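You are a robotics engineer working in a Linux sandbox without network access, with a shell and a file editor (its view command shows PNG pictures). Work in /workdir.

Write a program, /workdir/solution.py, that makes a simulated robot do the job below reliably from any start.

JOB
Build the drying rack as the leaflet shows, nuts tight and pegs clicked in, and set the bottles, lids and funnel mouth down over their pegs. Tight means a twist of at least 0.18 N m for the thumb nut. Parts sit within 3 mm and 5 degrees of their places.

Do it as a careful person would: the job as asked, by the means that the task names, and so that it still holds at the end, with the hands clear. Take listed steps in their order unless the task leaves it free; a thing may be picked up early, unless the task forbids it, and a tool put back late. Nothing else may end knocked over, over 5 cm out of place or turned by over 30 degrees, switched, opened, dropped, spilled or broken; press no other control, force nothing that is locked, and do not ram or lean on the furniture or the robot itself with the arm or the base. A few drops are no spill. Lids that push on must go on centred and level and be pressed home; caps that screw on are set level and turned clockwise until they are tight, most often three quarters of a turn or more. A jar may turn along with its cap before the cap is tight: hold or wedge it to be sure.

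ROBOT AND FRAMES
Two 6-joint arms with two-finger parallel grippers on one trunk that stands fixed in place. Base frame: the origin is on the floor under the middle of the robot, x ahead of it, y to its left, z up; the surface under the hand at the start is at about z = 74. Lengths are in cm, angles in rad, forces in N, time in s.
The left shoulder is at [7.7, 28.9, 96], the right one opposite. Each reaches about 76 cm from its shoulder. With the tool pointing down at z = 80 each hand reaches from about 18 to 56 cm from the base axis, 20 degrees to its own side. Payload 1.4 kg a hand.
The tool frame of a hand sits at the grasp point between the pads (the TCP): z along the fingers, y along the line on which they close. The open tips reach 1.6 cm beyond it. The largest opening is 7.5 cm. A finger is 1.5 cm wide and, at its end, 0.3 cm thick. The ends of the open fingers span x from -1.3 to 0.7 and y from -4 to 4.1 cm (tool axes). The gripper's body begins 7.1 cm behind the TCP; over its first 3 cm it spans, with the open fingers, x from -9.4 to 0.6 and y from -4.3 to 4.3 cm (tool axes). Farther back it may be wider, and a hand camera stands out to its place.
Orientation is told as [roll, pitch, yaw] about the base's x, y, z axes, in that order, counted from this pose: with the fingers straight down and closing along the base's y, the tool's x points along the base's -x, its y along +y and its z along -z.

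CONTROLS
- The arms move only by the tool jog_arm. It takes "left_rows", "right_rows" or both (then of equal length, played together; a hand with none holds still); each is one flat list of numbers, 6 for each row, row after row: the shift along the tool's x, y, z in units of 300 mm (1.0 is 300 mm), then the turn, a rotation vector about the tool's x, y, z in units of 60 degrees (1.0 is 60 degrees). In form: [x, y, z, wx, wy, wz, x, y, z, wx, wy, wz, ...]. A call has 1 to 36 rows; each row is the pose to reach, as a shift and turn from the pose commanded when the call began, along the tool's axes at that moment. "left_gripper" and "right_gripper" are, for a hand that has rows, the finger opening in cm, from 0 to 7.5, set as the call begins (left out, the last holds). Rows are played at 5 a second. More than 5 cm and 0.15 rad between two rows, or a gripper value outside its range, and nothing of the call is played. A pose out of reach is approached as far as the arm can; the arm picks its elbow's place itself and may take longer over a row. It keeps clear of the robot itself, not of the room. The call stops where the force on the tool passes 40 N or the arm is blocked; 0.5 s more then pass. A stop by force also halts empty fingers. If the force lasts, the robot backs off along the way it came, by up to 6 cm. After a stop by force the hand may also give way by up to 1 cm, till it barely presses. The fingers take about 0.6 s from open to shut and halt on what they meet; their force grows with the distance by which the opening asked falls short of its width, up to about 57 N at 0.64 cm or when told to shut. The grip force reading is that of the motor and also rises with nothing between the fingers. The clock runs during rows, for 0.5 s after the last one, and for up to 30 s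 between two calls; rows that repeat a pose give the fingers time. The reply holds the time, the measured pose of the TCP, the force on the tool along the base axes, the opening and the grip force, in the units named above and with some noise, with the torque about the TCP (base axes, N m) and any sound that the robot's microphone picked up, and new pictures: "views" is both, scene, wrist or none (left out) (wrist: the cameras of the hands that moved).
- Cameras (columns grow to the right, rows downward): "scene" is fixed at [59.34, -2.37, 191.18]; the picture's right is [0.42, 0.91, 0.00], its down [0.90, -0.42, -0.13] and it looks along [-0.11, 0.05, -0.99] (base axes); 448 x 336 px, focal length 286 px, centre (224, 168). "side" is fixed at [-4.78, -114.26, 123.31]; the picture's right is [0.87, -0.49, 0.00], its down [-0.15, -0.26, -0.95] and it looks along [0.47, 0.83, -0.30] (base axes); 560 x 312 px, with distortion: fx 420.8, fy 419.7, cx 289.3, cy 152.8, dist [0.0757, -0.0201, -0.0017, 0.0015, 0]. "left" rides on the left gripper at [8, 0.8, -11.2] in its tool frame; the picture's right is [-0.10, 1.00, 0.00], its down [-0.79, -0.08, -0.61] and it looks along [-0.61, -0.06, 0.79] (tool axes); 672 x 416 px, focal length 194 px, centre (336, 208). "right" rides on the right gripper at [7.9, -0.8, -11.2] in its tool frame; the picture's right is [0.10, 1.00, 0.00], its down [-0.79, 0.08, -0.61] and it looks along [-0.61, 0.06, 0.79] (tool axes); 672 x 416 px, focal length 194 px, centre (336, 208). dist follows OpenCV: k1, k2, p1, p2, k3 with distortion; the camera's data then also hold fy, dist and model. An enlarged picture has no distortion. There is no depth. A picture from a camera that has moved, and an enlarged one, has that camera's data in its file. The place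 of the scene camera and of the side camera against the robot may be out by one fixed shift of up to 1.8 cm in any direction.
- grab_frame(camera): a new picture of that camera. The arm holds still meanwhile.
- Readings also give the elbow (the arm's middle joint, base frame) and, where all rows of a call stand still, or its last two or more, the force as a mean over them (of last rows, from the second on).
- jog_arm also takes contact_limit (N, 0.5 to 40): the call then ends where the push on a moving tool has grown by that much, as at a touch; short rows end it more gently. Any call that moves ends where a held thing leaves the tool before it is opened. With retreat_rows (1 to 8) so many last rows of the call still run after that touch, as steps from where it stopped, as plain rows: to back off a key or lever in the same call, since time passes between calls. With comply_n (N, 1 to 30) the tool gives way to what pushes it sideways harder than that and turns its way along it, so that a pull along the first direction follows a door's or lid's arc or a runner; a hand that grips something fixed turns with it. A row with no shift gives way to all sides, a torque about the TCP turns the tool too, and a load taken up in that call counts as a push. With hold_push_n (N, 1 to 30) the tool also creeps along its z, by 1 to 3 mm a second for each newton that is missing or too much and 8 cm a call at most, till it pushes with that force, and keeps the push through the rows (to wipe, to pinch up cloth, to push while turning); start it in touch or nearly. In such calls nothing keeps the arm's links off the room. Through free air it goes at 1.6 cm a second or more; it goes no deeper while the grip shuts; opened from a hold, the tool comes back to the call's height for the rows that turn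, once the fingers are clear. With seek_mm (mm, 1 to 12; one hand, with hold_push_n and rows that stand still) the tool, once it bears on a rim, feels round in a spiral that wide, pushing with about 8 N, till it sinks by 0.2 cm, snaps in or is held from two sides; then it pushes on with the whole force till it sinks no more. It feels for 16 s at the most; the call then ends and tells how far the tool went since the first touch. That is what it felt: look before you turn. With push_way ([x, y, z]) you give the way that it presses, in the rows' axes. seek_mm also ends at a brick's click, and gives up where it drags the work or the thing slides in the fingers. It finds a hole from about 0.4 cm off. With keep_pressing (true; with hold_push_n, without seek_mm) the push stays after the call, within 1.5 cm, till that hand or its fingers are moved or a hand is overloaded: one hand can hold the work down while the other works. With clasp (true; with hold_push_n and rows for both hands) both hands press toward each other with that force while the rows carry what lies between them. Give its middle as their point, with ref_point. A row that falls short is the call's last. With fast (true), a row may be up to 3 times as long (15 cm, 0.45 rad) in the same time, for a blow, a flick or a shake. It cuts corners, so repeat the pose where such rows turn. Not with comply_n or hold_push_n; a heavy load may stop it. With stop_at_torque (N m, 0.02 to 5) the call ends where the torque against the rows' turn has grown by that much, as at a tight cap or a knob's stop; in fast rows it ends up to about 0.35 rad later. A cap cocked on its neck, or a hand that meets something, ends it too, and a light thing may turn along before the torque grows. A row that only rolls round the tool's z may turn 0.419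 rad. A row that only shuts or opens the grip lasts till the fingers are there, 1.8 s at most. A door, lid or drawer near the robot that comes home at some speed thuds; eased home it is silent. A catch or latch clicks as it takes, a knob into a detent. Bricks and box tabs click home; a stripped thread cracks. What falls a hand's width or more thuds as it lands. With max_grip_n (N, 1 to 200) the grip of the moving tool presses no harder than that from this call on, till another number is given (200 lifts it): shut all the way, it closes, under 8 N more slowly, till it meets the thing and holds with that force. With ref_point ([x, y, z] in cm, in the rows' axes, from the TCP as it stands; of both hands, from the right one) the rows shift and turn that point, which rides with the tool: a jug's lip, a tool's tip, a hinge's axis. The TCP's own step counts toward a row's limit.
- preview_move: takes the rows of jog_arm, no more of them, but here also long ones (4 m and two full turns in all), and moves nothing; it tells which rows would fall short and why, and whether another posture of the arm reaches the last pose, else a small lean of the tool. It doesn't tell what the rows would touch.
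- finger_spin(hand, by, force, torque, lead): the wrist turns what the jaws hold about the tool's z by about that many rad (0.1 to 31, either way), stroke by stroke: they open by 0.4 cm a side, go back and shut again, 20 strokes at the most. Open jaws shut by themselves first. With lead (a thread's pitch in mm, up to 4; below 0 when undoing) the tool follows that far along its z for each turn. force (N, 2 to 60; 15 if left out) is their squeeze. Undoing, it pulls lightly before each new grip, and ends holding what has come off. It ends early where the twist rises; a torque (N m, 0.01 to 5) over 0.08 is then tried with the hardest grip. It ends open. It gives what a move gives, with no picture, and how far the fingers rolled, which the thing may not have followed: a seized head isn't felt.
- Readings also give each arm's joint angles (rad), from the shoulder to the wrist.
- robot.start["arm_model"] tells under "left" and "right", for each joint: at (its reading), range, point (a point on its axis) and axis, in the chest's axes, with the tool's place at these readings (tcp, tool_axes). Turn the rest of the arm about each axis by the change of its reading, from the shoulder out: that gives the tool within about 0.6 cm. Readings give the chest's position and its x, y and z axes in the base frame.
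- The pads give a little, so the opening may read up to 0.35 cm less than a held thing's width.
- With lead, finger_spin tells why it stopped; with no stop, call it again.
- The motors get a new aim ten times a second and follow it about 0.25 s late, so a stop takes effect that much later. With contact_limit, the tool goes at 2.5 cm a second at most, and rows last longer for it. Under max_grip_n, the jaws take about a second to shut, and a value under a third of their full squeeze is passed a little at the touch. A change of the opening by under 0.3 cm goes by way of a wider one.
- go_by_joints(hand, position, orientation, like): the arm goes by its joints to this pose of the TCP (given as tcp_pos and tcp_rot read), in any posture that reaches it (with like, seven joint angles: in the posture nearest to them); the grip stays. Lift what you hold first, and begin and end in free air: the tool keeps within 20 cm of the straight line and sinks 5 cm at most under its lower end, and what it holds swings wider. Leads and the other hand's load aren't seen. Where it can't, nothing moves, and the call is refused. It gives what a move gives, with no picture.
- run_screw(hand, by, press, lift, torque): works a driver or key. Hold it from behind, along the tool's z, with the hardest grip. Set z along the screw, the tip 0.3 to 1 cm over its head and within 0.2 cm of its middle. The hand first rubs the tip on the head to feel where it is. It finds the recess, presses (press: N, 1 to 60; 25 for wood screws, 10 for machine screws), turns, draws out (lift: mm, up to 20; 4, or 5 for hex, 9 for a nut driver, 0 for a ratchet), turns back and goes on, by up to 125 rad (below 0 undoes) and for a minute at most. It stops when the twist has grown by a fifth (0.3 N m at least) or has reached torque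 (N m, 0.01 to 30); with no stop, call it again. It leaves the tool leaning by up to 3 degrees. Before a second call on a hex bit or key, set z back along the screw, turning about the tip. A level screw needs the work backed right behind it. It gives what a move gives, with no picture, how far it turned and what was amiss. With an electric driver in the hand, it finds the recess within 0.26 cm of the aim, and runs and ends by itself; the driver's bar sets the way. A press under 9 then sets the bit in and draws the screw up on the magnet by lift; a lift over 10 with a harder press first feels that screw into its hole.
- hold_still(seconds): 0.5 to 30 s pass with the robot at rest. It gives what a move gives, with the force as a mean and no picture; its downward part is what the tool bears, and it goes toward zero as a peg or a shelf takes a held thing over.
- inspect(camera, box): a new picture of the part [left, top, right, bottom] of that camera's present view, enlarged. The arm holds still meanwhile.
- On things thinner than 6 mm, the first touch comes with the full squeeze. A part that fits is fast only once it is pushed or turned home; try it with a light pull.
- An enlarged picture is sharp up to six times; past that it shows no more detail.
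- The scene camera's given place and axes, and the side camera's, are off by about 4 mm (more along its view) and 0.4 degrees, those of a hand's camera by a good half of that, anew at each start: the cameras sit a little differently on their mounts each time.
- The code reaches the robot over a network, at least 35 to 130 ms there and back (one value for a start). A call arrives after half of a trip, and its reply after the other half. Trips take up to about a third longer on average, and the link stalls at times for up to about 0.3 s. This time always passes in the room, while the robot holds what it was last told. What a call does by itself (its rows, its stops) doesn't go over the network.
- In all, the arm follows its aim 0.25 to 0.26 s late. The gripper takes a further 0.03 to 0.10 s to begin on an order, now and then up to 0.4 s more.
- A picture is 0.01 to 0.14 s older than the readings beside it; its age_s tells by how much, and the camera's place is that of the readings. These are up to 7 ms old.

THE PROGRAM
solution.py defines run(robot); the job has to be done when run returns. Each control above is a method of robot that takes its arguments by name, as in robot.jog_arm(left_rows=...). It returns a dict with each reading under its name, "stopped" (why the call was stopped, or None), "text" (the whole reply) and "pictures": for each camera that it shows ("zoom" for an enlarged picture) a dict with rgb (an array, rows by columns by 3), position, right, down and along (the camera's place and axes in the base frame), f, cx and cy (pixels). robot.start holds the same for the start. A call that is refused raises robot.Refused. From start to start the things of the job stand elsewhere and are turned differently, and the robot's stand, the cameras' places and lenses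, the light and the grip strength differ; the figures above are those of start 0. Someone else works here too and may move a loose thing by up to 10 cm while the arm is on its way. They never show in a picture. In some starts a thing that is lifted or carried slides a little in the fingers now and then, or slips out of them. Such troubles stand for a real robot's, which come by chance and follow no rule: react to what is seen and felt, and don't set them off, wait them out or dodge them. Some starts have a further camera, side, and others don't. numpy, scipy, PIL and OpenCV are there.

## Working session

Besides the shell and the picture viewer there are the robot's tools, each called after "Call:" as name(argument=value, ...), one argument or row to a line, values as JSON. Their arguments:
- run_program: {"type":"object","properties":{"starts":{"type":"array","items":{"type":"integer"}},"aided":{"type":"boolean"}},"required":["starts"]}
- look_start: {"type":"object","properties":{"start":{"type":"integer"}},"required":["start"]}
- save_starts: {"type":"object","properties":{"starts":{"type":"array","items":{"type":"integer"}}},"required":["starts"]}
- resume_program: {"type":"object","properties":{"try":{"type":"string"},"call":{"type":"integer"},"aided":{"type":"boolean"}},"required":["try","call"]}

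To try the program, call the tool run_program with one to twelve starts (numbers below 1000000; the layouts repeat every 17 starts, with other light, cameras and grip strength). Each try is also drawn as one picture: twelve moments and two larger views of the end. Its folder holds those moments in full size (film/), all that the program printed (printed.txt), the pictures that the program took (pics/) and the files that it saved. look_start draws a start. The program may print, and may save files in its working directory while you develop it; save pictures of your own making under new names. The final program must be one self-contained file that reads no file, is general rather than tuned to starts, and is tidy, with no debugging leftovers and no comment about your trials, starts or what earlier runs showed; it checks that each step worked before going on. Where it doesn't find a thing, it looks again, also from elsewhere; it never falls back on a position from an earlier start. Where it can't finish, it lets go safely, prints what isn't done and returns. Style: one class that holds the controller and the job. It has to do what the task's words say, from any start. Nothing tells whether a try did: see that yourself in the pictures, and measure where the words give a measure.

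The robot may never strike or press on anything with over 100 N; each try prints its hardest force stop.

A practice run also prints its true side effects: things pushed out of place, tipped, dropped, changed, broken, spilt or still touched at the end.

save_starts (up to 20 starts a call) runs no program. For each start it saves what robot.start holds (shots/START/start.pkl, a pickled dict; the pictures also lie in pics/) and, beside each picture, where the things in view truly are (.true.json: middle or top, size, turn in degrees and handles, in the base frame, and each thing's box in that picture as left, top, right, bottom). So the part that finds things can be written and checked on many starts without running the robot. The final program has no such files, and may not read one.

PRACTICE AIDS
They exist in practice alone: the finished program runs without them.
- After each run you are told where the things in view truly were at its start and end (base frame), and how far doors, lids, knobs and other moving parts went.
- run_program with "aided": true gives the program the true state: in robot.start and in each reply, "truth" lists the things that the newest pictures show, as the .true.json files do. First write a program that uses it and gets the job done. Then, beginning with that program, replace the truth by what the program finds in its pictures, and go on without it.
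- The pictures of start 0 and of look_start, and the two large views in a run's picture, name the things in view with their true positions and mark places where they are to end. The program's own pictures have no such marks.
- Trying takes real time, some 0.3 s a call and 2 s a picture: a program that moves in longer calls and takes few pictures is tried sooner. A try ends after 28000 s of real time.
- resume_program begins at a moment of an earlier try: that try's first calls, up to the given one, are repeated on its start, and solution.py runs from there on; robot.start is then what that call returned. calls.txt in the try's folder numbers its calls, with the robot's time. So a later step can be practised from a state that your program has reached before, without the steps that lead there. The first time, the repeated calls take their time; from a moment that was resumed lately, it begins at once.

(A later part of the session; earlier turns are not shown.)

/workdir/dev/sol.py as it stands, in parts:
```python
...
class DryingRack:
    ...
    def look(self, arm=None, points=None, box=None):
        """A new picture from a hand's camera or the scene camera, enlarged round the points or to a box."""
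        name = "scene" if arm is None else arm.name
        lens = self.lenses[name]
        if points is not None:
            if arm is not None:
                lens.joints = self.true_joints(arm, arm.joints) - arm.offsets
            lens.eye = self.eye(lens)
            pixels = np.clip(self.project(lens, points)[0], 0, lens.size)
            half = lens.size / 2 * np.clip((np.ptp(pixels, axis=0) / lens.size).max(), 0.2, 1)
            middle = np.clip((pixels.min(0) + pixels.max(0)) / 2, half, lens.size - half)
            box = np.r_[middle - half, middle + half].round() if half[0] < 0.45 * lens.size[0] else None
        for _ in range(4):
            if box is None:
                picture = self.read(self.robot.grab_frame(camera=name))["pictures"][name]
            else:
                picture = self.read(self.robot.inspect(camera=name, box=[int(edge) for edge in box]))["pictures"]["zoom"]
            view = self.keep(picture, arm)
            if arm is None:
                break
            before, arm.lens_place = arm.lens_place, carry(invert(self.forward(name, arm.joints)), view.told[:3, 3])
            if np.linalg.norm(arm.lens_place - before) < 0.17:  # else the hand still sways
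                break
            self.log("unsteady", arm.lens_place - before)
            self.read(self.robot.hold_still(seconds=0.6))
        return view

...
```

Call:
run_program(
  starts=[85,86,87,88,89,90,91,92,93,94,95,96],
)

```text
start 85: the program ran to its end; ended at 2104 s after 1197 calls; force stops 0; side effects: none; picture: runs/053_start85/film.png
truly, at the start (base frame, cm): drip pan middle [53.6, 7.0, 76.0], turned -90.0 degrees; peg deck middle [51.1, 35.2, 76.2], turned 0.0 degrees; wide-mouth bottle middle [40.3, -18.1, 76.7], turned 90.0 degrees; deep lid middle [41.7, 45.6, 75.9], turned -12.0 degrees; wide-mouth bottle middle [40.3, -25.7, 76.7], turned 90.0 degrees; deep lid middle [47.2, 56.4, 75.3], turned 109.0 degrees; wide-mouth bottle middle [40.3, -33.3, 76.7], turned 90.0 degrees; deep lid middle [63.2, 45.0, 75.9], turned 2.0 degrees; small funnel middle [64.9, 57.2, 77.3], turned 70.0 degrees; thumb nut middle [65.9, 13.3, 74.8], turned -26.0 degrees; thumb nut middle [70.0, -29.5, 74.8], turned -70.0 degrees; long peg middle [74.1, -37.1, 77.4], turned 161.0 degrees; long peg middle [49.2, -42.4, 77.4], turned 78.0 degrees; long peg middle [35.2, -12.8, 77.4], turned 12.0 degrees; long peg middle [64.1, -41.5, 77.4], turned -141.0 degrees; short peg middle [34.5, 6.1, 75.6], turned 90.0 degrees
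truly, at the end (base frame, cm): drip pan middle [52.9, 6.9, 76.0], turned -91.0 degrees; peg deck middle [52.9, 7.0, 77.2], turned -91.0 degrees; wide-mouth bottle middle [56.2, 16.1, 81.2], turned 174.0 degrees; deep lid middle [48.9, 0.1, 78.1], turned -70.0 degrees; wide-mouth bottle middle [56.0, 10.0, 81.2], turned -177.0 degrees; deep lid middle [49.2, 14.1, 78.1], turned 115.0 degrees; wide-mouth bottle middle [55.8, 3.8, 81.2], turned -1.0 degrees; deep lid middle [49.1, 7.1, 78.1], turned -25.0 degrees; small funnel middle [55.8, -2.3, 80.1], turned 12.0 degrees; thumb nut middle [53.1, 21.1, 77.6], turned -5.0 degrees; thumb nut middle [52.7, -7.3, 77.6], turned -24.0 degrees; long peg middle [55.8, -2.4, 79.2], turned -153.0 degrees; long peg middle [56.0, 10.0, 79.2], turned 134.0 degrees; long peg middle [56.1, 16.3, 79.1], turned 55.0 degrees; long peg middle [55.9, 3.9, 79.1], turned -96.0 degrees; short peg middle [49.2, 14.1, 77.3], turned 108.0 degrees

start 86: the program ran to its end; ended at 1266 s after 826 calls; force stops 0; side effects: none; picture: runs/053_start86/film.png
truly, at the start (base frame, cm): drip pan middle [48.6, -3.0, 76.0], turned -90.0 degrees; peg deck middle [46.4, 23.6, 76.2], turned 0.0 degrees; wide-mouth bottle middle [35.3, -28.1, 76.7], turned 90.0 degrees; deep lid middle [26.0, 40.3, 75.3], turned 65.0 degrees; wide-mouth bottle middle [35.3, -35.7, 76.7], turned 90.0 degrees; deep lid middle [52.8, 47.3, 75.3], turned 161.0 degrees; wide-mouth bottle middle [35.3, -43.3, 76.7], turned 90.0 degrees; deep lid middle [33.3, 46.3, 75.3], turned -154.0 degrees; small funnel middle [60.2, 46.5, 77.3], turned 169.0 degrees; thumb nut middle [27.6, -39.8, 75.0], turned -176.0 degrees; thumb nut middle [73.8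, -45.6, 74.8], turned 146.0 degrees; long peg middle [59.5, -53.0, 77.4], turned -17.0 degrees; long peg middle [48.1, -50.3, 74.9], turned -10.0 degrees; long peg middle [64.8, -34.3, 77.4], turned -117.0 degrees; long peg middle [52.8, -52.8, 77.4], turned 126.0 degrees; short peg middle [71.8, -37.8, 75.6], turned 32.0 degrees
truly, at the end (base frame, cm): drip pan middle [48.6, -3.2, 76.0], turned -90.0 degrees; peg deck middle [48.5, -3.1, 77.2], turned -90.0 degrees; wide-mouth bottle middle [35.3, -28.1, 76.7], turned 90.0 degrees; deep lid middle [26.0, 40.3, 75.3], turned 65.0 degrees; wide-mouth bottle middle [35.3, -35.7, 76.7], turned 90.0 degrees; deep lid middle [52.8, 47.3, 75.3], turned 161.0 degrees; wide-mouth bottle middle [35.3, -43.3, 76.7], turned 90.0 degrees; deep lid middle [33.3, 46.3, 75.3], turned -154.0 degrees; small funnel middle [60.2, 46.5, 77.3], turned 169.0 degrees; thumb nut middle [48.6, -17.4, 77.6], turned -168.0 degrees; thumb nut middle [77.9, -41.6, 74.8], turned 145.0 degrees; long peg middle [59.5, -53.0, 77.4], turned -17.0 degrees; long peg middle [48.1, -50.3, 74.9], turned -10.0 degrees; long peg middle [64.8, -34.3, 77.4], turned -117.0 degrees; long peg middle [52.8, -52.8, 77.4], turned 126.0 degrees; short peg middle [71.8, -37.8, 75.6], turned 32.0 degrees
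Stopped: no nut is within reach.
Not done: nut, long peg, long peg, long peg, long peg, short peg, short peg, short peg, funnel, bottle, bottle, bottle, lid, lid, lid

start 87: the program ran to its end; ended at 1773 s after 1077 calls; force stops 0; side effects: none; picture: runs/053_start87/film.png
truly, at the start (base frame, cm): drip pan middle [48.6, 7.0, 76.0], turned -90.0 degrees; peg deck middle [46.1, 35.2, 76.2], turned 0.0 degrees; wide-mouth bottle middle [35.3, -18.1, 76.7], turned 90.0 degrees; deep lid middle [58.3, 57.7, 75.3], turned -88.0 degrees; wide-mouth bottle middle [35.3, -25.7, 76.7], turned 90.0 degrees; deep lid middle [59.5, 48.5, 75.9], turned 57.0 degrees; wide-mouth bottle middle [35.3, -33.3, 76.7], turned 90.0 degrees; deep lid middle [39.6, 55.8, 75.3], turned 13.0 degrees; small funnel middle [51.6, 48.6, 77.9], turned -35.0 degrees; thumb nut middle [56.0, -31.8, 75.4], turned -6.0 degrees; thumb nut middle [48.0, -42.7, 74.8], turned 56.0 degrees; long peg middle [27.4, -0.9, 77.4], turned 0.0 degrees; long peg middle [33.8, -1.4, 77.4], turned 90.0 degrees; long peg middle [42.0, -42.6, 77.4], turned -65.0 degrees; long peg middle [40.5, -29.2, 75.4], turned -120.0 degrees; short peg middle [25.3, -23.3, 75.6], turned -51.0 degrees
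truly, at the end (base frame, cm): drip pan middle [48.3, 6.8, 76.0], turned -91.0 degrees; peg deck middle [48.2, 6.9, 77.2], turned -91.0 degrees; wide-mouth bottle middle [51.4, 16.2, 81.2], turned 170.0 degrees; deep lid middle [44.4, 6.9, 78.1], turned -117.0 degrees; wide-mouth bottle middle [51.3, 9.9, 81.2], turned -83.0 degrees; deep lid middle [44.5, 14.0, 78.1], turned 76.0 degrees; wide-mouth bottle middle [51.1, 3.8, 81.2], turned -5.0 degrees; deep lid middle [44.4, 0.0, 78.1], turned -77.0 degrees; small funnel middle [51.2, -2.4, 80.1], turned -102.0 degrees; thumb nut middle [48.4, 21.0, 77.6], turned 44.0 degrees; thumb nut middle [48.2, -7.4, 77.6], turned -148.0 degrees; long peg middle [51.4, 16.2, 79.2], turned 39.0 degrees; long peg middle [51.3, 10.0, 79.1], turned 115.0 degrees; long peg middle [51.3, 3.8, 79.1], turned -5.0 degrees; long peg middle [51.2, -2.4, 79.1], turned 141.0 degrees; short peg middle [44.4, 7.0, 77.3], turned 3.0 degrees

start 88: the program ran to its end; ended at 2284 s after 1367 calls; force stops 0; side effects: none; picture: runs/053_start88/film.png
truly, at the start (base frame, cm): drip pan middle [53.6, 12.0, 76.0], turned -90.0 degrees; peg deck middle [51.1, 40.2, 76.2], turned 0.0 degrees; wide-mouth bottle middle [38.9, -11.7, 76.7], turned 90.0 degrees; deep lid middle [44.4, 51.1, 75.9], turned 93.0 degrees; wide-mouth bottle middle [38.9, -19.3, 76.7], turned 90.0 degrees; deep lid middle [63.7, 61.3, 75.3], turned 82.0 degrees; wide-mouth bottle middle [38.9, -26.9, 76.7], turned 90.0 degrees; deep lid middle [31.0, 36.6, 75.3], turned -42.0 degrees; small funnel middle [65.0, 51.6, 77.9], turned -84.0 degrees; thumb nut middle [60.0, -18.6, 75.4], turned 95.0 degrees; thumb nut middle [69.5, -21.1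, 74.8], turned 138.0 degrees; long peg middle [33.7, 5.1, 77.4], turned 41.0 degrees; long peg middle [56.4, -35.2, 77.4], turned -80.0 degrees; long peg middle [68.2, -2.4, 77.4], turned 91.0 degrees; long peg middle [39.7, -1.4, 77.4], turned 177.0 degrees; short peg middle [38.0, 3.7, 75.6], turned -7.0 degrees
truly, at the end (base frame, cm): drip pan middle [53.3, 11.9, 76.0], turned -90.0 degrees; peg deck middle [53.3, 12.0, 77.2], turned -90.0 degrees; wide-mouth bottle middle [56.5, 21.2, 81.2], turned 178.0 degrees; deep lid middle [49.6, 19.1, 78.1], turned 65.0 degrees; wide-mouth bottle middle [56.4, 15.1, 81.2], turned -55.0 degrees; deep lid middle [49.6, 12.0, 78.1], turned 47.0 degrees; wide-mouth bottle middle [56.3, 8.8, 81.2], turned -71.0 degrees; deep lid middle [49.6, 5.2, 78.1], turned -102.0 degrees; small funnel middle [56.2, 2.6, 80.1], turned -133.0 degrees; thumb nut middle [53.2, -2.3, 77.6], turned 84.0 degrees; thumb nut middle [53.4, 26.1, 77.6], turned 95.0 degrees; long peg middle [56.4, 21.3, 79.1], turned 72.0 degrees; long peg middle [56.4, 8.8, 79.1], turned -35.0 degrees; long peg middle [56.3, 2.7, 79.2], turned 102.0 degrees; long peg middle [56.4, 15.1, 79.1], turned -157.0 degrees; short peg middle [49.5, 19.0, 77.3], turned 19.0 degrees

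start 89: the program ran to its end; ended at 2148 s after 1167 calls; force stops 0; side effects: none; picture: runs/053_start89/film.png
truly, at the start (base frame, cm): drip pan middle [38.6, -3.0, 76.0], turned -90.0 degrees; peg deck middle [35.7, 24.9, 76.2], turned 0.0 degrees; wide-mouth bottle middle [25.3, -28.1, 76.7], turned 90.0 degrees; deep lid middle [34.3, 47.6, 75.3], turned 104.0 degrees; wide-mouth bottle middle [25.3, -35.7, 76.7], turned 90.0 degrees; deep lid middle [26.1, 46.9, 75.3], turned -113.0 degrees; wide-mouth bottle middle [25.3, -43.3, 76.7], turned 90.0 degrees; deep lid middle [44.8, 47.4, 75.3], turned 45.0 degrees; small funnel middle [23.2, 36.9, 77.9], turned 151.0 degrees; thumb nut middle [27.3, -19.7, 74.8], turned 1.0 degrees; thumb nut middle [54.6, -46.3, 75.0], turned 88.0 degrees; long peg middle [48.0, -32.6, 78.0], turned 106.0 degrees; long peg middle [52.1, -9.3, 77.4], turned 109.0 degrees; long peg middle [18.5, -19.0, 77.4], turned 137.0 degrees; long peg middle [48.8, -26.0, 75.4], turned -84.0 degrees; short peg middle [28.1, -1.2, 75.6], turned 103.0 degrees
truly, at the end (base frame, cm): drip pan middle [38.3, -2.9, 76.0], turned -89.0 degrees; peg deck middle [38.2, -2.8, 77.2], turned -89.0 degrees; wide-mouth bottle middle [41.1, 6.5, 81.2], turned -147.0 degrees; deep lid middle [34.4, -2.8, 78.1], turned -51.0 degrees; wide-mouth bottle middle [41.3, 0.4, 81.2], turned -67.0 degrees; deep lid middle [34.5, -9.9, 78.1], turned -178.0 degrees; wide-mouth bottle middle [41.3, -5.8, 81.2], turned -175.0 degrees; deep lid middle [34.3, 4.1, 78.1], turned -37.0 degrees; small funnel middle [41.4, -12.0, 80.1], turned 4.0 degrees; thumb nut middle [38.5, -17.1, 77.6], turned -73.0 degrees; thumb nut middle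 [38.0, 11.3, 77.6], turned 114.0 degrees; long peg middle [41.1, 6.5, 79.1], turned 155.0 degrees; long peg middle [41.2, 0.3, 79.1], turned 125.0 degrees; long peg middle [41.3, -5.9, 79.1], turned 83.0 degrees; long peg middle [41.4, -12.0, 79.2], turned 155.0 degrees; short peg middle [34.4, -2.9, 77.3], turned 108.0 degrees

start 90: the program ran to its end; ended at 1961 s after 1186 calls; force stops 0; side effects: none; picture: runs/053_start90/film.png
truly, at the start (base frame, cm): drip pan middle [38.6, 2.0, 76.0], turned -90.0 degrees; peg deck middle [36.1, 30.2, 76.2], turned 0.0 degrees; wide-mouth bottle middle [25.3, -23.1, 76.7], turned 90.0 degrees; deep lid middle [20.9, 43.0, 75.9], turned 48.0 degrees; wide-mouth bottle middle [25.3, -30.7, 76.7], turned 90.0 degrees; deep lid middle [57.3, 28.6, 75.3], turned 11.0 degrees; wide-mouth bottle middle [25.3, -38.3, 76.7], turned 90.0 degrees; deep lid middle [40.0, 41.1, 75.9], turned -54.0 degrees; small funnel middle [52.8, 51.5, 77.3], turned -166.0 degrees; thumb nut middle [34.2, -47.1, 74.8], turned -4.0 degrees; thumb nut middle [51.7, -21.4, 75.4], turned -140.0 degrees; long peg middle [41.7, -48.2, 77.4], turned 9.0 degrees; long peg middle [46.5, -33.4, 78.0], turned -41.0 degrees; long peg middle [19.7, -47.5, 77.4], turned -19.0 degrees; long peg middle [48.6, -26.0, 78.0], turned 133.0 degrees; short peg middle [33.2, -36.7, 76.2], turned 76.0 degrees
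truly, at the end (base frame, cm): drip pan middle [38.4, 1.9, 76.0], turned -90.0 degrees; peg deck middle [38.3, 2.0, 77.2], turned -90.0 degrees; wide-mouth bottle middle [41.2, 11.3, 81.2], turned 128.0 degrees; deep lid middle [34.4, -5.0, 78.1], turned -107.0 degrees; wide-mouth bottle middle [41.5, -1.1, 81.2], turned -99.0 degrees; deep lid middle [34.5, 1.9, 78.1], turned 11.0 degrees; wide-mouth bottle middle [41.2, 5.1, 81.2], turned -89.0 degrees; deep lid middle [34.4, 9.0, 78.1], turned -125.0 degrees; small funnel middle [41.4, -7.2, 80.1], turned 120.0 degrees; thumb nut middle [38.4, -12.3, 77.6], turned 72.0 degrees; thumb nut middle [38.3, 16.1, 77.6], turned -109.0 degrees; long peg middle [41.3, -1.1, 79.3], turned 76.0 degrees; long peg middle [41.4, 5.1, 79.1], turned 10.0 degrees; long peg middle [41.3, 11.3, 79.2], turned -179.0 degrees; short peg middle [34.4, 2.0, 77.4], turned 154.0 degrees; short peg middle [34.5, -5.0, 77.3], turned 41.0 degrees

start 91: the program ran to its end; ended at 1877 s after 1085 calls; force stops 0; side effects: none; picture: runs/053_start91/film.png
truly, at the start (base frame, cm): drip pan middle [53.6, 7.0, 76.0], turned -90.0 degrees; peg deck middle [51.1, 35.2, 76.2], turned 0.0 degrees; wide-mouth bottle middle [40.3, -18.1, 76.7], turned 90.0 degrees; deep lid middle [30.5, 42.4, 75.3], turned -171.0 degrees; wide-mouth bottle middle [40.3, -25.7, 76.7], turned 90.0 degrees; deep lid middle [50.3, 48.0, 75.9], turned 124.0 degrees; wide-mouth bottle middle [40.3, -33.3, 76.7], turned 90.0 degrees; deep lid middle [40.0, 16.6, 75.3], turned -110.0 degrees; small funnel middle [75.5, 36.3, 77.3], turned -9.0 degrees; thumb nut middle [69.5, -20.1, 75.0], turned -156.0 degrees; thumb nut middle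 [74.2, -36.9, 74.8], turned -92.0 degrees; long peg middle [37.3, 3.2, 77.4], turned -12.0 degrees; long peg middle [49.1, -40.8, 77.4], turned -72.0 degrees; long peg middle [62.7, -34.8, 78.0], turned 121.0 degrees; long peg middle [32.5, -36.4, 77.4], turned 83.0 degrees; short peg middle [35.2, 22.1, 75.6], turned 42.0 degrees
truly, at the end (base frame, cm): drip pan middle [53.3, 7.0, 76.0], turned -93.0 degrees; peg deck middle [53.2, 7.1, 77.2], turned -93.0 degrees; wide-mouth bottle middle [56.9, 16.2, 81.2], turned 175.0 degrees; deep lid middle [49.8, 14.3, 78.1], turned 172.0 degrees; wide-mouth bottle middle [56.4, 10.0, 81.2], turned -102.0 degrees; deep lid middle [49.4, 7.4, 78.1], turned 89.0 degrees; wide-mouth bottle middle [56.1, 3.9, 81.2], turned -2.0 degrees; deep lid middle [49.0, 0.4, 78.1], turned -123.0 degrees; small funnel middle [55.8, -2.4, 80.1], turned -55.0 degrees; thumb nut middle [52.5, -7.2, 77.6], turned 175.0 degrees; thumb nut middle [54.2, 21.2, 77.6], turned -42.0 degrees; long peg middle [56.9, 16.2, 79.1], turned 17.0 degrees; long peg middle [56.1, 3.8, 79.1], turned -38.0 degrees; long peg middle [56.5, 10.0, 79.1], turned 165.0 degrees; long peg middle [55.8, -2.4, 79.2], turned 156.0 degrees; short peg middle [49.8, 14.3, 77.4], turned 38.0 degrees

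start 92: the program ran to its end; ended at 2218 s after 1239 calls; force stops 0; side effects: none; picture: runs/053_start92/film.png
truly, at the start (base frame, cm): drip pan middle [43.6, 2.0, 76.0], turned -90.0 degrees; peg deck middle [38.4, 29.0, 76.2], turned 0.0 degrees; wide-mouth bottle middle [30.3, -23.1, 76.7], turned 90.0 degrees; deep lid middle [48.6, 40.0, 75.9], turned -97.0 degrees; wide-mouth bottle middle [30.3, -30.7, 76.7], turned 90.0 degrees; deep lid middle [32.9, 50.5, 75.3], turned -177.0 degrees; wide-mouth bottle middle [30.3, -38.3, 76.7], turned 90.0 degrees; deep lid middle [36.1, 44.2, 75.9], turned -179.0 degrees; small funnel middle [42.2, 52.3, 77.3], turned 98.0 degrees; thumb nut middle [52.2, -31.3, 75.4], turned 92.0 degrees; thumb nut middle [36.3, -47.9, 74.8], turned -149.0 degrees; long peg middle [37.7, -25.9, 78.0], turned 22.0 degrees; long peg middle [28.2, -48.4, 77.4], turned 13.0 degrees; long peg middle [45.3, -47.0, 77.4], turned 127.0 degrees; long peg middle [43.3, -41.5, 78.0], turned 38.0 degrees; short peg middle [59.5, -42.3, 75.6], turned -124.0 degrees
truly, at the end (base frame, cm): drip pan middle [43.4, 2.0, 76.0], turned -90.0 degrees; peg deck middle [43.3, 2.0, 77.2], turned -90.0 degrees; wide-mouth bottle middle [46.3, 11.3, 81.2], turned -117.0 degrees; deep lid middle [39.5, 9.0, 78.1], turned -112.0 degrees; wide-mouth bottle middle [46.2, 5.3, 81.2], turned -124.0 degrees; deep lid middle [39.4, 2.0, 78.1], turned 153.0 degrees; wide-mouth bottle middle [46.4, -1.0, 81.2], turned -96.0 degrees; deep lid middle [39.5, -4.9, 78.1], turned 109.0 degrees; small funnel middle [46.5, -7.2, 80.1], turned 25.0 degrees; thumb nut middle [43.5, -12.2, 77.6], turned 138.0 degrees; thumb nut middle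 [43.3, 16.2, 77.6], turned -113.0 degrees; long peg middle [46.4, 5.2, 79.2], turned 55.0 degrees; long peg middle [46.4, -1.0, 79.1], turned 86.0 degrees; long peg middle [46.3, 11.4, 79.1], turned -169.0 degrees; long peg middle [46.4, -7.2, 79.2], turned 84.0 degrees; short peg middle [39.5, 2.0, 77.3], turned -68.0 degrees

start 93: the program ran to its end; ended at 1722 s after 999 calls; force stops 0; side effects: none; picture: runs/053_start93/film.png
truly, at the start (base frame, cm): drip pan middle [53.6, 2.0, 76.0], turned -90.0 degrees; peg deck middle [51.1, 30.2, 76.2], turned 0.0 degrees; wide-mouth bottle middle [40.3, -23.1, 76.7], turned 90.0 degrees; deep lid middle [32.3, 18.4, 75.3], turned 129.0 degrees; wide-mouth bottle middle [40.3, -30.7, 76.7], turned 90.0 degrees; deep lid middle [30.9, 34.2, 75.3], turned 110.0 degrees; wide-mouth bottle middle [40.3, -38.3, 76.7], turned 90.0 degrees; deep lid middle [45.3, 53.2, 75.3], turned -26.0 degrees; small funnel middle [62.1, 42.0, 77.9], turned -90.0 degrees; thumb nut middle [56.6, -46.9, 74.8], turned -60.0 degrees; thumb nut middle [67.3, -11.8, 74.8], turned -14.0 degrees; long peg middle [35.2, -6.3, 77.4], turned 82.0 degrees; long peg middle [67.5, -35.8, 78.0], turned -153.0 degrees; long peg middle [31.3, -27.5, 77.4], turned 82.0 degrees; long peg middle [40.2, -44.7, 77.4], turned -90.0 degrees; short peg middle [29.5, -31.6, 74.9], turned -88.0 degrees
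truly, at the end (base frame, cm): drip pan middle [53.2, 1.8, 76.0], turned -90.0 degrees; peg deck middle [53.1, 1.9, 77.2], turned -90.0 degrees; wide-mouth bottle middle [56.4, 11.2, 81.2], turned 171.0 degrees; deep lid middle [49.2, 1.9, 78.1], turned 157.0 degrees; wide-mouth bottle middle [56.2, 5.0, 81.2], turned -150.0 degrees; deep lid middle [49.3, -5.1, 78.1], turned 107.0 degrees; wide-mouth bottle middle [56.2, -1.2, 81.2], turned -12.0 degrees; deep lid middle [49.3, 8.9, 78.1], turned -67.0 degrees; small funnel middle [56.1, -7.4, 80.1], turned -139.0 degrees; thumb nut middle [53.1, -12.4, 77.6], turned 32.0 degrees; thumb nut middle [53.3, 16.0, 77.6], turned -26.0 degrees; long peg middle [56.3, 11.2, 79.1], turned 122.0 degrees; long peg middle [56.2, -1.2, 79.1], turned -117.0 degrees; long peg middle [56.1, -7.4, 79.1], turned 69.0 degrees; short peg middle [49.2, -5.0, 77.4], turned 50.0 degrees; short peg middle [49.3, 8.9, 77.3], turned 82.0 degrees

start 94: the program ran to its end; ended at 2006 s after 1242 calls; force stops 0; side effects: none; picture: runs/053_start94/film.png
truly, at the start (base frame, cm): drip pan middle [53.6, 7.0, 76.0], turned -90.0 degrees; peg deck middle [51.1, 35.2, 76.2], turned 0.0 degrees; wide-mouth bottle middle [40.3, -18.1, 76.7], turned 90.0 degrees; deep lid middle [30.8, 38.0, 75.3], turned -175.0 degrees; wide-mouth bottle middle [40.3, -25.7, 76.7], turned 90.0 degrees; deep lid middle [35.8, 45.8, 75.9], turned 53.0 degrees; wide-mouth bottle middle [40.3, -33.3, 76.7], turned 90.0 degrees; deep lid middle [52.7, 50.0, 75.9], turned 40.0 degrees; small funnel middle [65.3, 47.8, 77.9], turned -105.0 degrees; thumb nut middle [33.2, -6.5, 74.8], turned 116.0 degrees; thumb nut middle [41.0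, -41.8, 74.8], turned -74.0 degrees; long peg middle [66.1, 5.6, 77.4], turned -29.0 degrees; long peg middle [30.4, -25.9, 77.4], turned -131.0 degrees; long peg middle [64.9, -19.5, 78.0], turned 107.0 degrees; long peg middle [30.2, -33.1, 77.4], turned -120.0 degrees; short peg middle [49.2, -42.9, 75.6], turned 33.0 degrees
truly, at the end (base frame, cm): drip pan middle [52.9, 6.9, 76.0], turned -91.0 degrees; peg deck middle [52.9, 7.0, 77.2], turned -90.0 degrees; wide-mouth bottle middle [56.1, 16.5, 81.2], turned 169.0 degrees; deep lid middle [49.0, 0.0, 78.1], turned 101.0 degrees; wide-mouth bottle middle [56.2, 10.0, 81.2], turned -115.0 degrees; deep lid middle [49.0, 14.0, 78.1], turned 34.0 degrees; wide-mouth bottle middle [56.0, 3.7, 81.2], turned -1.0 degrees; deep lid middle [49.1, 7.0, 78.1], turned 15.0 degrees; small funnel middle [55.9, -2.2, 80.1], turned -154.0 degrees; thumb nut middle [52.8, -7.3, 77.6], turned 44.0 degrees; thumb nut middle [53.1, 21.1, 77.6], turned 63.0 degrees; long peg middle [56.0, 10.1, 79.1], turned -23.0 degrees; long peg middle [56.1, 16.2, 79.1], turned -81.0 degrees; long peg middle [56.0, 3.8, 79.1], turned 134.0 degrees; long peg middle [55.9, -2.4, 79.2], turned -40.0 degrees; short peg middle [49.0, 0.0, 77.4], turned 84.0 degrees

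start 95: the program ran to its end; ended at 1984 s after 1218 calls; force stops 0; side effects: none; picture: runs/053_start95/film.png
truly, at the start (base frame, cm): drip pan middle [53.6, 7.0, 76.0], turned -90.0 degrees; peg deck middle [50.2, 34.3, 76.2], turned 0.0 degrees; wide-mouth bottle middle [40.3, -18.1, 76.7], turned 90.0 degrees; deep lid middle [63.0, 48.0, 75.9], turned -141.0 degrees; wide-mouth bottle middle [40.3, -25.7, 76.7], turned 90.0 degrees; deep lid middle [34.8, 16.3, 75.3], turned 155.0 degrees; wide-mouth bottle middle [40.3, -33.3, 76.7], turned 90.0 degrees; deep lid middle [74.4, 30.1, 75.3], turned 119.0 degrees; small funnel middle [44.3, 55.3, 77.3], turned -136.0 degrees; thumb nut middle [66.6, -22.0, 75.4], turned -90.0 degrees; thumb nut middle [34.3, -42.7, 74.8], turned -104.0 degrees; long peg middle [62.7, -26.0, 75.4], turned 81.0 degrees; long peg middle [38.4, 3.9, 77.4], turned -149.0 degrees; long peg middle [30.3, -33.5, 77.4], turned 123.0 degrees; long peg middle [70.3, -16.4, 77.4], turned -178.0 degrees; short peg middle [60.2, -41.3, 75.6], turned 57.0 degrees
truly, at the end (base frame, cm): drip pan middle [53.0, 6.8, 76.0], turned -90.0 degrees; peg deck middle [52.9, 6.9, 77.2], turned -90.0 degrees; wide-mouth bottle middle [55.9, 16.2, 81.2], turned 174.0 degrees; deep lid middle [49.1, 13.9, 78.1], turned -165.0 degrees; wide-mouth bottle middle [55.8, 10.0, 81.2], turned -99.0 degrees; deep lid middle [49.0, 6.9, 78.1], turned -163.0 degrees; wide-mouth bottle middle [56.0, 3.6, 81.2], turned -25.0 degrees; deep lid middle [49.2, 0.0, 78.1], turned 144.0 degrees; small funnel middle [56.0, -2.3, 80.1], turned 158.0 degrees; thumb nut middle [53.1, 21.0, 77.6], turned -46.0 degrees; thumb nut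 middle [52.8, -7.4, 77.6], turned -80.0 degrees; long peg middle [55.9, -2.4, 79.2], turned -166.0 degrees; long peg middle [56.1, 16.2, 79.1], turned -126.0 degrees; long peg middle [56.0, 10.0, 79.2], turned -149.0 degrees; short peg middle [49.1, -0.1, 77.4], turned -70.0 degrees; short peg middle [49.1, 13.9, 77.3], turned 128.0 degrees

start 96: the program ran to its end; ended at 2167 s after 1205 calls; force stops 0; side effects: none; picture: runs/053_start96/film.png
truly, at the start (base frame, cm): drip pan middle [38.6, -8.0, 76.0], turned -90.0 degrees; peg deck middle [36.1, 20.2, 76.2], turned 0.0 degrees; wide-mouth bottle middle [25.3, -33.1, 76.7], turned 90.0 degrees; deep lid middle [29.3, 42.3, 75.3], turned 164.0 degrees; wide-mouth bottle middle [25.3, -40.7, 76.7], turned 90.0 degrees; deep lid middle [37.5, 41.2, 75.3], turned -169.0 degrees; wide-mouth bottle middle [25.3, -48.3, 76.7], turned 90.0 degrees; deep lid middle [21.2, 30.2, 75.9], turned 74.0 degrees; small funnel middle [62.5, 22.1, 77.3], turned 129.0 degrees; thumb nut middle [52.3, -33.0, 75.4], turned 162.0 degrees; thumb nut middle [51.0, -43.0, 75.4], turned -63.0 degrees; long peg middle [22.0, -55.9, 77.4], turned 21.0 degrees; long peg middle [18.2, -16.3, 77.4], turned 6.0 degrees; long peg middle [27.1, -53.8, 77.4], turned 132.0 degrees; long peg middle [40.4, -56.6, 77.4], turned -141.0 degrees; short peg middle [26.1, -17.5, 75.6], turned -100.0 degrees
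truly, at the end (base frame, cm): drip pan middle [38.4, -8.2, 76.0], turned -90.0 degrees; peg deck middle [38.3, -8.1, 77.2], turned -90.0 degrees; wide-mouth bottle middle [41.4, -11.2, 81.2], turned 26.0 degrees; deep lid middle [34.6, -8.0, 78.1], turned 83.0 degrees; wide-mouth bottle middle [41.6, -4.9, 81.2], turned -48.0 degrees; deep lid middle [34.5, -1.2, 78.1], turned 95.0 degrees; wide-mouth bottle middle [41.4, 1.2, 81.2], turned -133.0 degrees; deep lid middle [34.4, -15.2, 78.1], turned -102.0 degrees; small funnel middle [41.5, -17.6, 80.1], turned 84.0 degrees; thumb nut middle [38.4, 6.0, 77.6], turned -157.0 degrees; thumb nut middle [38.4, -22.4, 77.6], turned -17.0 degrees; long peg middle [41.4, -5.0, 79.1], turned 128.0 degrees; long peg middle [41.4, -11.2, 79.1], turned -152.0 degrees; long peg middle [41.4, 1.2, 79.1], turned -67.0 degrees; short peg middle [34.5, -1.1, 77.4], turned -9.0 degrees; peg board middle [36.1, -40.5, 74.9], turned -90.0 degrees
```

```bash
cd /workdir; cat > dev/truth053.py <<'EOF'
import numpy as np
# pan, nuts(+y,-y), covers (3 bottles, funnel, 3 lids), visible long pegs
T={85:((52.9,7.0),[(53.1,21.1),(52.7,-7.3)],[(56.2,16.1),(56.0,10.0),(55.8,3.8),(55.8,-2.3),(49.2,14.1),(49.1,7.1),(48.9,0.1)],[(55.8,-2.4),(56.0,10.0),(56.1,16.3),(55.9,3.9)]),
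87:((48.2,6.9),[(48.4,21.0),(48.2,-7.4)],[(51.4,16.2),(51.3,9.9),(51.1,3.8),(51.2,-2.4),(44.5,14.0),(44.4,6.9),(44.4,0.0)],[(51.4,16.2),(51.3,10.0),(51.3,3.8),(51.2,-2.4)]),
88:((53.3,12.0),[(53.4,26.1),(53.2,-2.3)],[(56.5,21.2),(56.4,15.1),(56.3,8.8),(56.2,2.6),(49.6,19.1),(49.6,12.0),(49.6,5.2)],[(56.4,21.3),(56.4,8.8),(56.3,2.7),(56.4,15.1)]),
89:((38.2,-2.8),[(38.0,11.3),(38.5,-17.1)],[(41.1,6.5),(41.3,0.4),(41.3,-5.8),(41.4,-12.0),(34.3,4.1),(34.4,-2.8),(34.5,-9.9)],[(41.1,6.5),(41.2,.3),(41.3,-5.9),(41.4,-12.0)]),
90:((38.3,2.0),[(38.3,16.1),(38.4,-12.3)],[(41.2,11.3),(41.2,5.1),(41.5,-1.1),(41.4,-7.2),(34.4,9.0),(34.5,1.9),(34.4,-5.0)],[(41.3,-1.1),(41.4,5.1),(41.3,11.3)]),
91:((53.2,7.1),[(54.2,21.2),(52.5,-7.2)],[(56.9,16.2),(56.4,10.0),(56.1,3.9),(55.8,-2.4),(49.8,14.3),(49.4,7.4),(49.0,0.4)],[(56.9,16.2),(56.1,3.8),(56.5,10.0),(55.8,-2.4)]),
92:((43.3,2.0),[(43.3,16.2),(43.5,-12.2)],[(46.3,11.3),(46.2,5.3),(46.4,-1.0),(46.5,-7.2),(39.5,9.0),(39.4,2.0),(39.5,-4.9)],[(46.4,5.2),(46.4,-1.0),(46.3,11.4),(46.4,-7.2)]),
93:((53.1,1.9),[(53.3,16.0),(53.1,-12.4)],[(56.4,11.2),(56.2,5.0),(56.2,-1.2),(56.1,-7.4),(49.3,8.9),(49.2,1.9),(49.3,-5.1)],[(56.3,11.2),(56.2,-1.2),(56.1,-7.4)]),
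94:((52.9,7.0),[(53.1,21.1),(52.8,-7.3)],[(56.1,16.5),(56.2,10.0),(56.0,3.7),(55.9,-2.2),(49.0,14.0),(49.1,7.0),(49.0,0.0)],[(56.0,10.1),(56.1,16.2),(56.0,3.8),(55.9,-2.4)]),
95:((52.9,6.9),[(53.1,21.0),(52.8,-7.4)],[(55.9,16.2),(55.8,10.0),(56.0,3.6),(56.0,-2.3),(49.1,13.9),(49.0,6.9),(49.2,0.0)],[(55.9,-2.4),(56.1,16.2),(56.0,10.0)]),
96:((38.3,-8.1),[(38.4,6.0),(38.4,-22.4)],[(41.4,1.2),(41.6,-4.9),(41.4,-11.2),(41.5,-17.6),(34.5,-1.2),(34.6,-8.0),(34.4,-15.2)],[(41.4,-5.0),(41.4,-11.2),(41.4,1.2)])}
H=np.array([(3.1,9.3),(3.1,3.1),(3.1,-3.1),(3.1,-9.3),(-3.8,7),(-3.8,0),(-3.8,-7)])
np.set_printoptions(precision=2,suppress=True,linewidth=200)
for st,(c,N,C,P) in T.items():
    c,N,C,P=map(np.array,(c,N,C,P));d=N[0]-N[1];a=-np.arctan2(d[0],d[1]);R=np.array([[np.cos(a),-np.sin(a)],[np.sin(a),np.cos(a)]])
    G=H@R.T;idx=[np.linalg.norm(G+c-p,axis=1).argmin() for p in P]
    m=np.vstack([c[None],P-G[idx]]).mean(0)   # the deck's middle from its pegs
    print(st,'covers mm',np.linalg.norm(C-G-m,axis=1)*10,' by deck middle',(np.linalg.norm(C-G-c,axis=1)*10).max().round(1),'pegs',np.linalg.norm(P-G[idx]-m,axis=1)*10)
EOF
python3 dev/truth053.py; cat runs/053_start*/printed.txt
```

```text
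85 covers mm [1.86 0.51 1.27 0.56 0.66 0.65 0.8 ]  by deck middle 1.7 pegs [0.6  0.51 0.5  0.51]
87 covers mm [0.35 0.98 1.78 0.35 0.75 0.44 0.74]  by deck middle 1.8 pegs [0.35 0.22 0.22 0.35]
88 covers mm [0.93 0.25 0.95 1.37 1.04 1.22 2.44]  by deck middle 2.3 pegs [0.52 0.87 0.28 0.25]
89 covers mm [0.3  1.17 0.7  0.72 0.63 0.99 0.19]  by deck middle 0.8 pegs [0.3  0.31 0.35 0.72]
90 covers mm [1.25 1.47 1.31 0.98 0.4  0.89 0.86]  by deck middle 1.9 pegs [0.69 0.53 0.26]
91 covers mm [0.29 1.04 0.98 0.42 0.5  0.9  0.73]  by deck middle 0.8 pegs [0.29 0.35 0.05 0.42]
92 covers mm [0.85 1.96 0.16 0.57 0.78 0.88 0.7 ]  by deck middle 2.5 pegs [0.45 0.16 0.21 0.48]
93 covers mm [1.29 0.28 0.17 0.4  0.7  1.14 0.61]  by deck middle 1.4 pegs [0.3  0.17 0.4 ]
94 covers mm [2.67 1.71 1.38 1.66 1.74 0.06 0.27]  by deck middle 2.3 pegs [0.74 0.33 0.47 0.34]
95 covers mm [1.9  2.25 1.96 1.51 0.92 1.13 1.85]  by deck middle 2.3 pegs [0.1  0.13 0.26]
96 covers mm [0.   2.24 0.   2.24 1.   1.41 1.41]  by deck middle 2.2 pegs [0. 0. 0.]
Stopped: no nut is within reach.
Not done: nut, long peg, long peg, long peg, long peg, short peg, short peg, short peg, funnel, bottle, bottle, bottle, lid, lid, lid
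```

View /workdir/runs/053_start86/film.png

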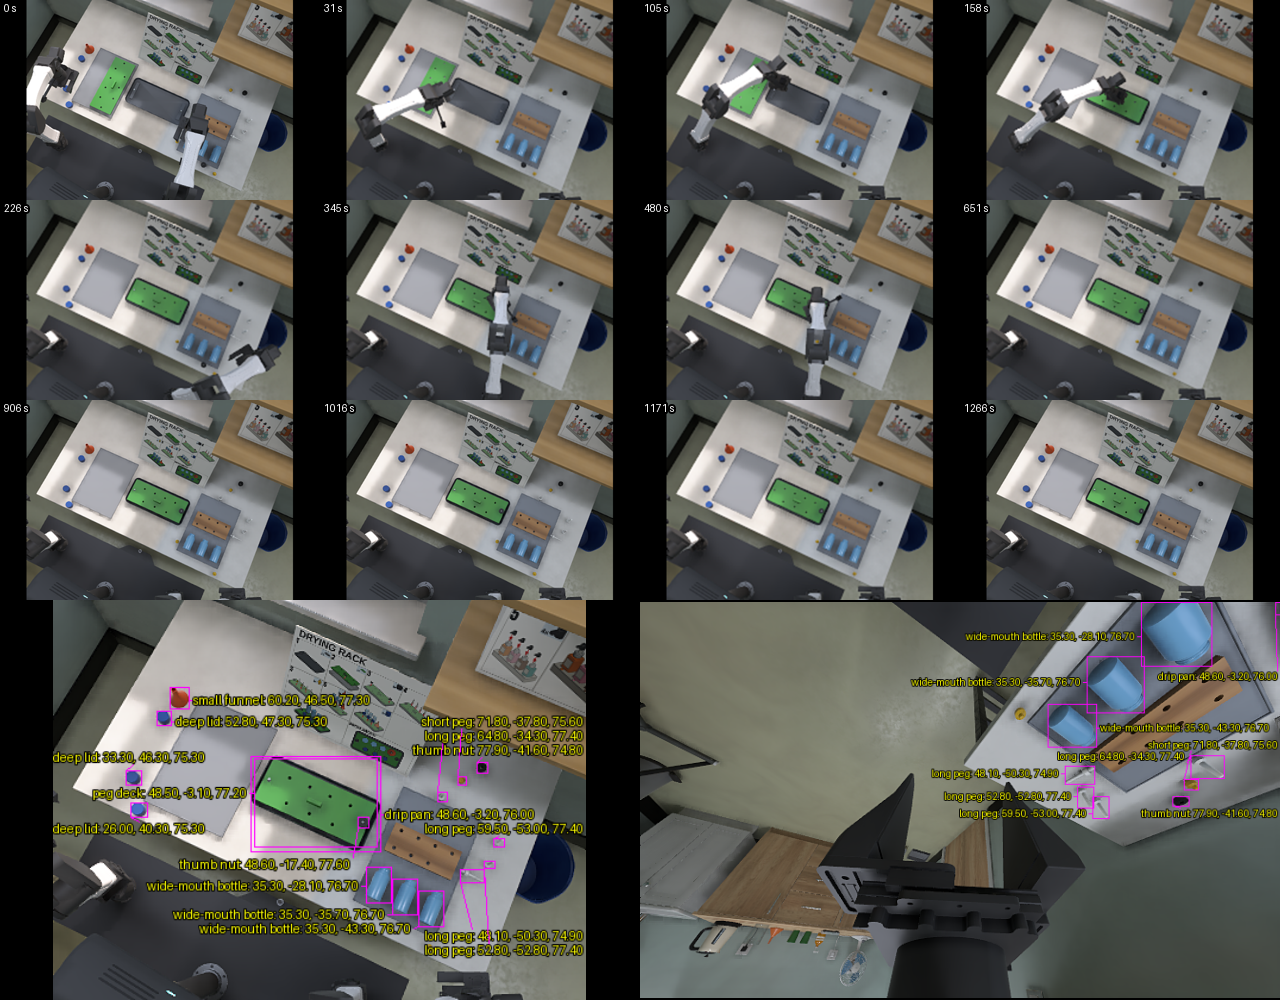

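```bash
cd /workdir; sed -n 1,94p src/30_arm.py; cd runs/053_start86;  awk '{printf "%s:%s ", $1,$4} END {print ""}' calls.txt | sed 's/jog_arm/J/g; s/grab_frame/G/g; s/inspect/I/g; s/hold_still/H/g' | sed 's/[0-9]*[1-9]://g' | tr -d ' ' | fold -w 200 | head -4
```

```text
    # ------------------------------------------------------------------ kinematics

    @staticmethod
    def joint_frames(hand, joints):
        """The frames of the six joints and, last, of the tool. Works on stacks of postures."""
        joints = np.asarray(joints, float)
        pose, frames = frame([6, 30 * SIDE[hand], 96]), []
        for index, axis in enumerate(JOINT_AXES):
            link = frame(np.broadcast_to(LINKS[index], joints.shape[:-1] + (3,)))
            a, b = (axis + 1) % 3, (axis + 2) % 3
            link[..., a, a] = link[..., b, b] = np.cos(joints[..., index])
            link[..., b, a] = np.sin(joints[..., index])
            link[..., a, b] = -link[..., b, a]
            pose = pose @ link
            frames.append(pose)
        return frames + [pose @ FLANGE]

    def forward(self, hand, joints):
        return self.joint_frames(hand, joints)[-1]

    @staticmethod
    def inverse(hand, tool):
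        """The joint angles that give tool poses, and how far these keep from the joints' ends."""
        wrist = (tool @ invert(FLANGE))[..., :3, 3] - [6, 30 * SIDE[hand], 96]
        yaw = np.arctan2(wrist[..., 1], wrist[..., 0])
        cos, sin = np.cos(yaw), np.sin(yaw)
        x, y, z = (tool[..., :3, index] for index in range(3))
        swing = np.arcsin(np.clip(cos * z[..., 1] - sin * z[..., 0], -1, 1))
        pitch = np.arctan2(-z[..., 2], cos * z[..., 0] + sin * z[..., 1])
        normal = np.stack([np.sin(pitch) * cos, np.sin(pitch) * sin, np.cos(pitch)], -1)
        roll = np.arctan2((y * normal).sum(-1), -(x * normal).sum(-1))
        out = np.hypot(wrist[..., 0], wrist[..., 1]) - LINKS[1, 0] - LINKS[4, 0] * np.cos(pitch)
        high = wrist[..., 2] + LINKS[4, 0] * np.sin(pitch)
        upper, lower = np.linalg.norm(LINKS[2:4], axis=1)
        bend = np.arccos(np.clip((out ** 2 + high ** 2 - upper ** 2 - lower ** 2) / (2 * upper * lower), -1, 1))
        shoulder = np.arctan2(out, high) - np.arctan2(lower * np.sin(bend), upper + lower * np.cos(bend))
        elbow = bend - np.arctan2(LINKS[3, 0], LINKS[3, 2])
        joints = np.stack([yaw, shoulder, elbow, pitch - shoulder - elbow, swing, roll], -1)
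        return joints, np.minimum(joints - JOINT_LOW, JOINT_HIGH - joints).min(-1)

    def jacobian(self, hand, joints, point):
        """Shift (cm) of a point given in the tool's frame, and the tool's turn, per rad of each joint."""
        frames = self.joint_frames(hand, joints)
        axes = np.array([frames[index][:3, axis] for index, axis in enumerate(JOINT_AXES)])
        levers = carry(frames[6], point) - np.array([pose[:3, 3] for pose in frames[:6]])
        return np.hstack([np.cross(axes, levers), axes]).T

    def loads(self, hand, joints):
        """The torque of the arm's own weight on each joint."""
        frames = self.joint_frames(hand, joints)
        origins = [pose[..., :3, 3] for pose in frames]
        middles = [(origins[index] + origins[index + 1]) / 2 for index in range(5)]
        middles.append(carry(frames[5], [7, 0, 0]))
        torques = []
        for index, axis in enumerate(JOINT_AXES):
            moment = sum(LINK_MASSES[k] * (middles[k] - origins[index]) for k in range(index, 6))
            torques.append((np.cross(moment, -0.0981 * UP) * frames[index][..., :3, axis]).sum(-1))
        return np.stack(torques, -1)

    def true_joints(self, arm, joints):
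        return joints + arm.offsets + FLEX * self.loads(arm.name, joints) + np.eye(6)[0] * arm.play

    @staticmethod
    def footing(arm):
        """What takes an arm from where it is told to stand to where it truly stands."""
        foot = frame([6, 30 * SIDE[arm.name], 96])
        return nudged(foot, arm.base + BASE_TILT) @ invert(foot)

    def tool(self, arm, joints=None):
        """Where the tool truly is, now or at these joint readings."""
        return self.footing(arm) @ self.forward(arm.name, self.true_joints(arm, arm.joints if joints is None else joints))

    def joints_for(self, arm, tool):
        """The joint readings at which the tool truly has these poses, and their room to the ends."""
        joints, room = self.inverse(arm.name, invert(self.footing(arm)) @ tool)
        joints = joints - arm.offsets - FLEX * self.loads(arm.name, joints)
        return joints, np.minimum(room + 0.05, np.minimum(joints - JOINT_LOW, JOINT_HIGH - joints).min(-1))

    # ------------------------------------------------------------------ motion

    @staticmethod
    def note_joints(arm, joints):
        arm.play = np.clip(arm.play - (joints[0] - arm.joints[0]), -YAW_PLAY, YAW_PLAY)
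        arm.joints = joints

    def read(self, reply):
        """Takes in the readings of a reply."""
        self.heard += "".join(line for line in reply["text"].lower().splitlines() if "heard" in line)
        for name, arm in self.arms.items():
            if name + "_tcp_pos" in reply:
                rotation = Rotation.from_euler("xyz", reply[name + "_tcp_rot"]).as_matrix() @ FINGERS_DOWN
                self.note_joints(arm, self.inverse(name, frame(reply[name + "_tcp_pos"], rotation))[0])
                arm.gap, arm.angles = reply[name + "_finger_gap"], reply[name + "_joint angles"]
                arm.force = np.array(reply[name + "_ft_force"])
JJGGIIIII10:IIIJGIIJGI20:IJGIIJGIIJ30:GIIJGIIJGI40:IJJGIIJGII50:JGIIJGIIJG60:IIJGIIJGII70:JJJGJIJJIJ80:JJJIIJIJJJ90:JIJJJJJIJJ100:JJJJGJJJIJ110:JJGIIIIIII120:IJGIIJGIIJ130:GIIJGIIJGI140:IJGIIJGIIJ150:
JGIIJGIIJG160:IIJGIIJGII170:JGIIJGIIJJ180:IJJIJJJJIJ190:JGIJGIJJJJ200:JJJGIJGIJJ210:JJJJJJJJJJ220:JJJJJJJJJJ230:JJJJJJJJJG240:IJJJJJJJJJ250:JJJJJJJJJJ260:JJJJJJJJJG270:IJJJJJJJJJ280:JJJJJJJJJJ290:JJJJ
JJJJJJ300:JJJJJJJJJJ310:JJJJJJJJJJ320:JGIJJJJJJJ330:JJJJJJJJJJ340:JJJGIJJJGI350:IIIIIIIJGI360:IJGIIJGIIJ370:GIIJGIIJGI380:IJGIIJJGII390:JGIIJGIIJG400:IIJGIIJGII410:JGIIJGIIII420:IIIIJGIIJG430:IIJGIIJG
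II440:JGIIJGIIJG450:IIJJGIIJGI460:IJGIIJGIIJ470:GIIJGIIJGI480:IJGIIIIIII490:IJGIIJGIIJ500:GIIJGIIJGI510:IJGIIJGIIJ520:JGIIJGIIJG530:IIJGIIJGII540:JGIIJGIIJJ550:IJJJGIIIII560:IIIJGIIJGI570:IJGIIJGIIJ58
```

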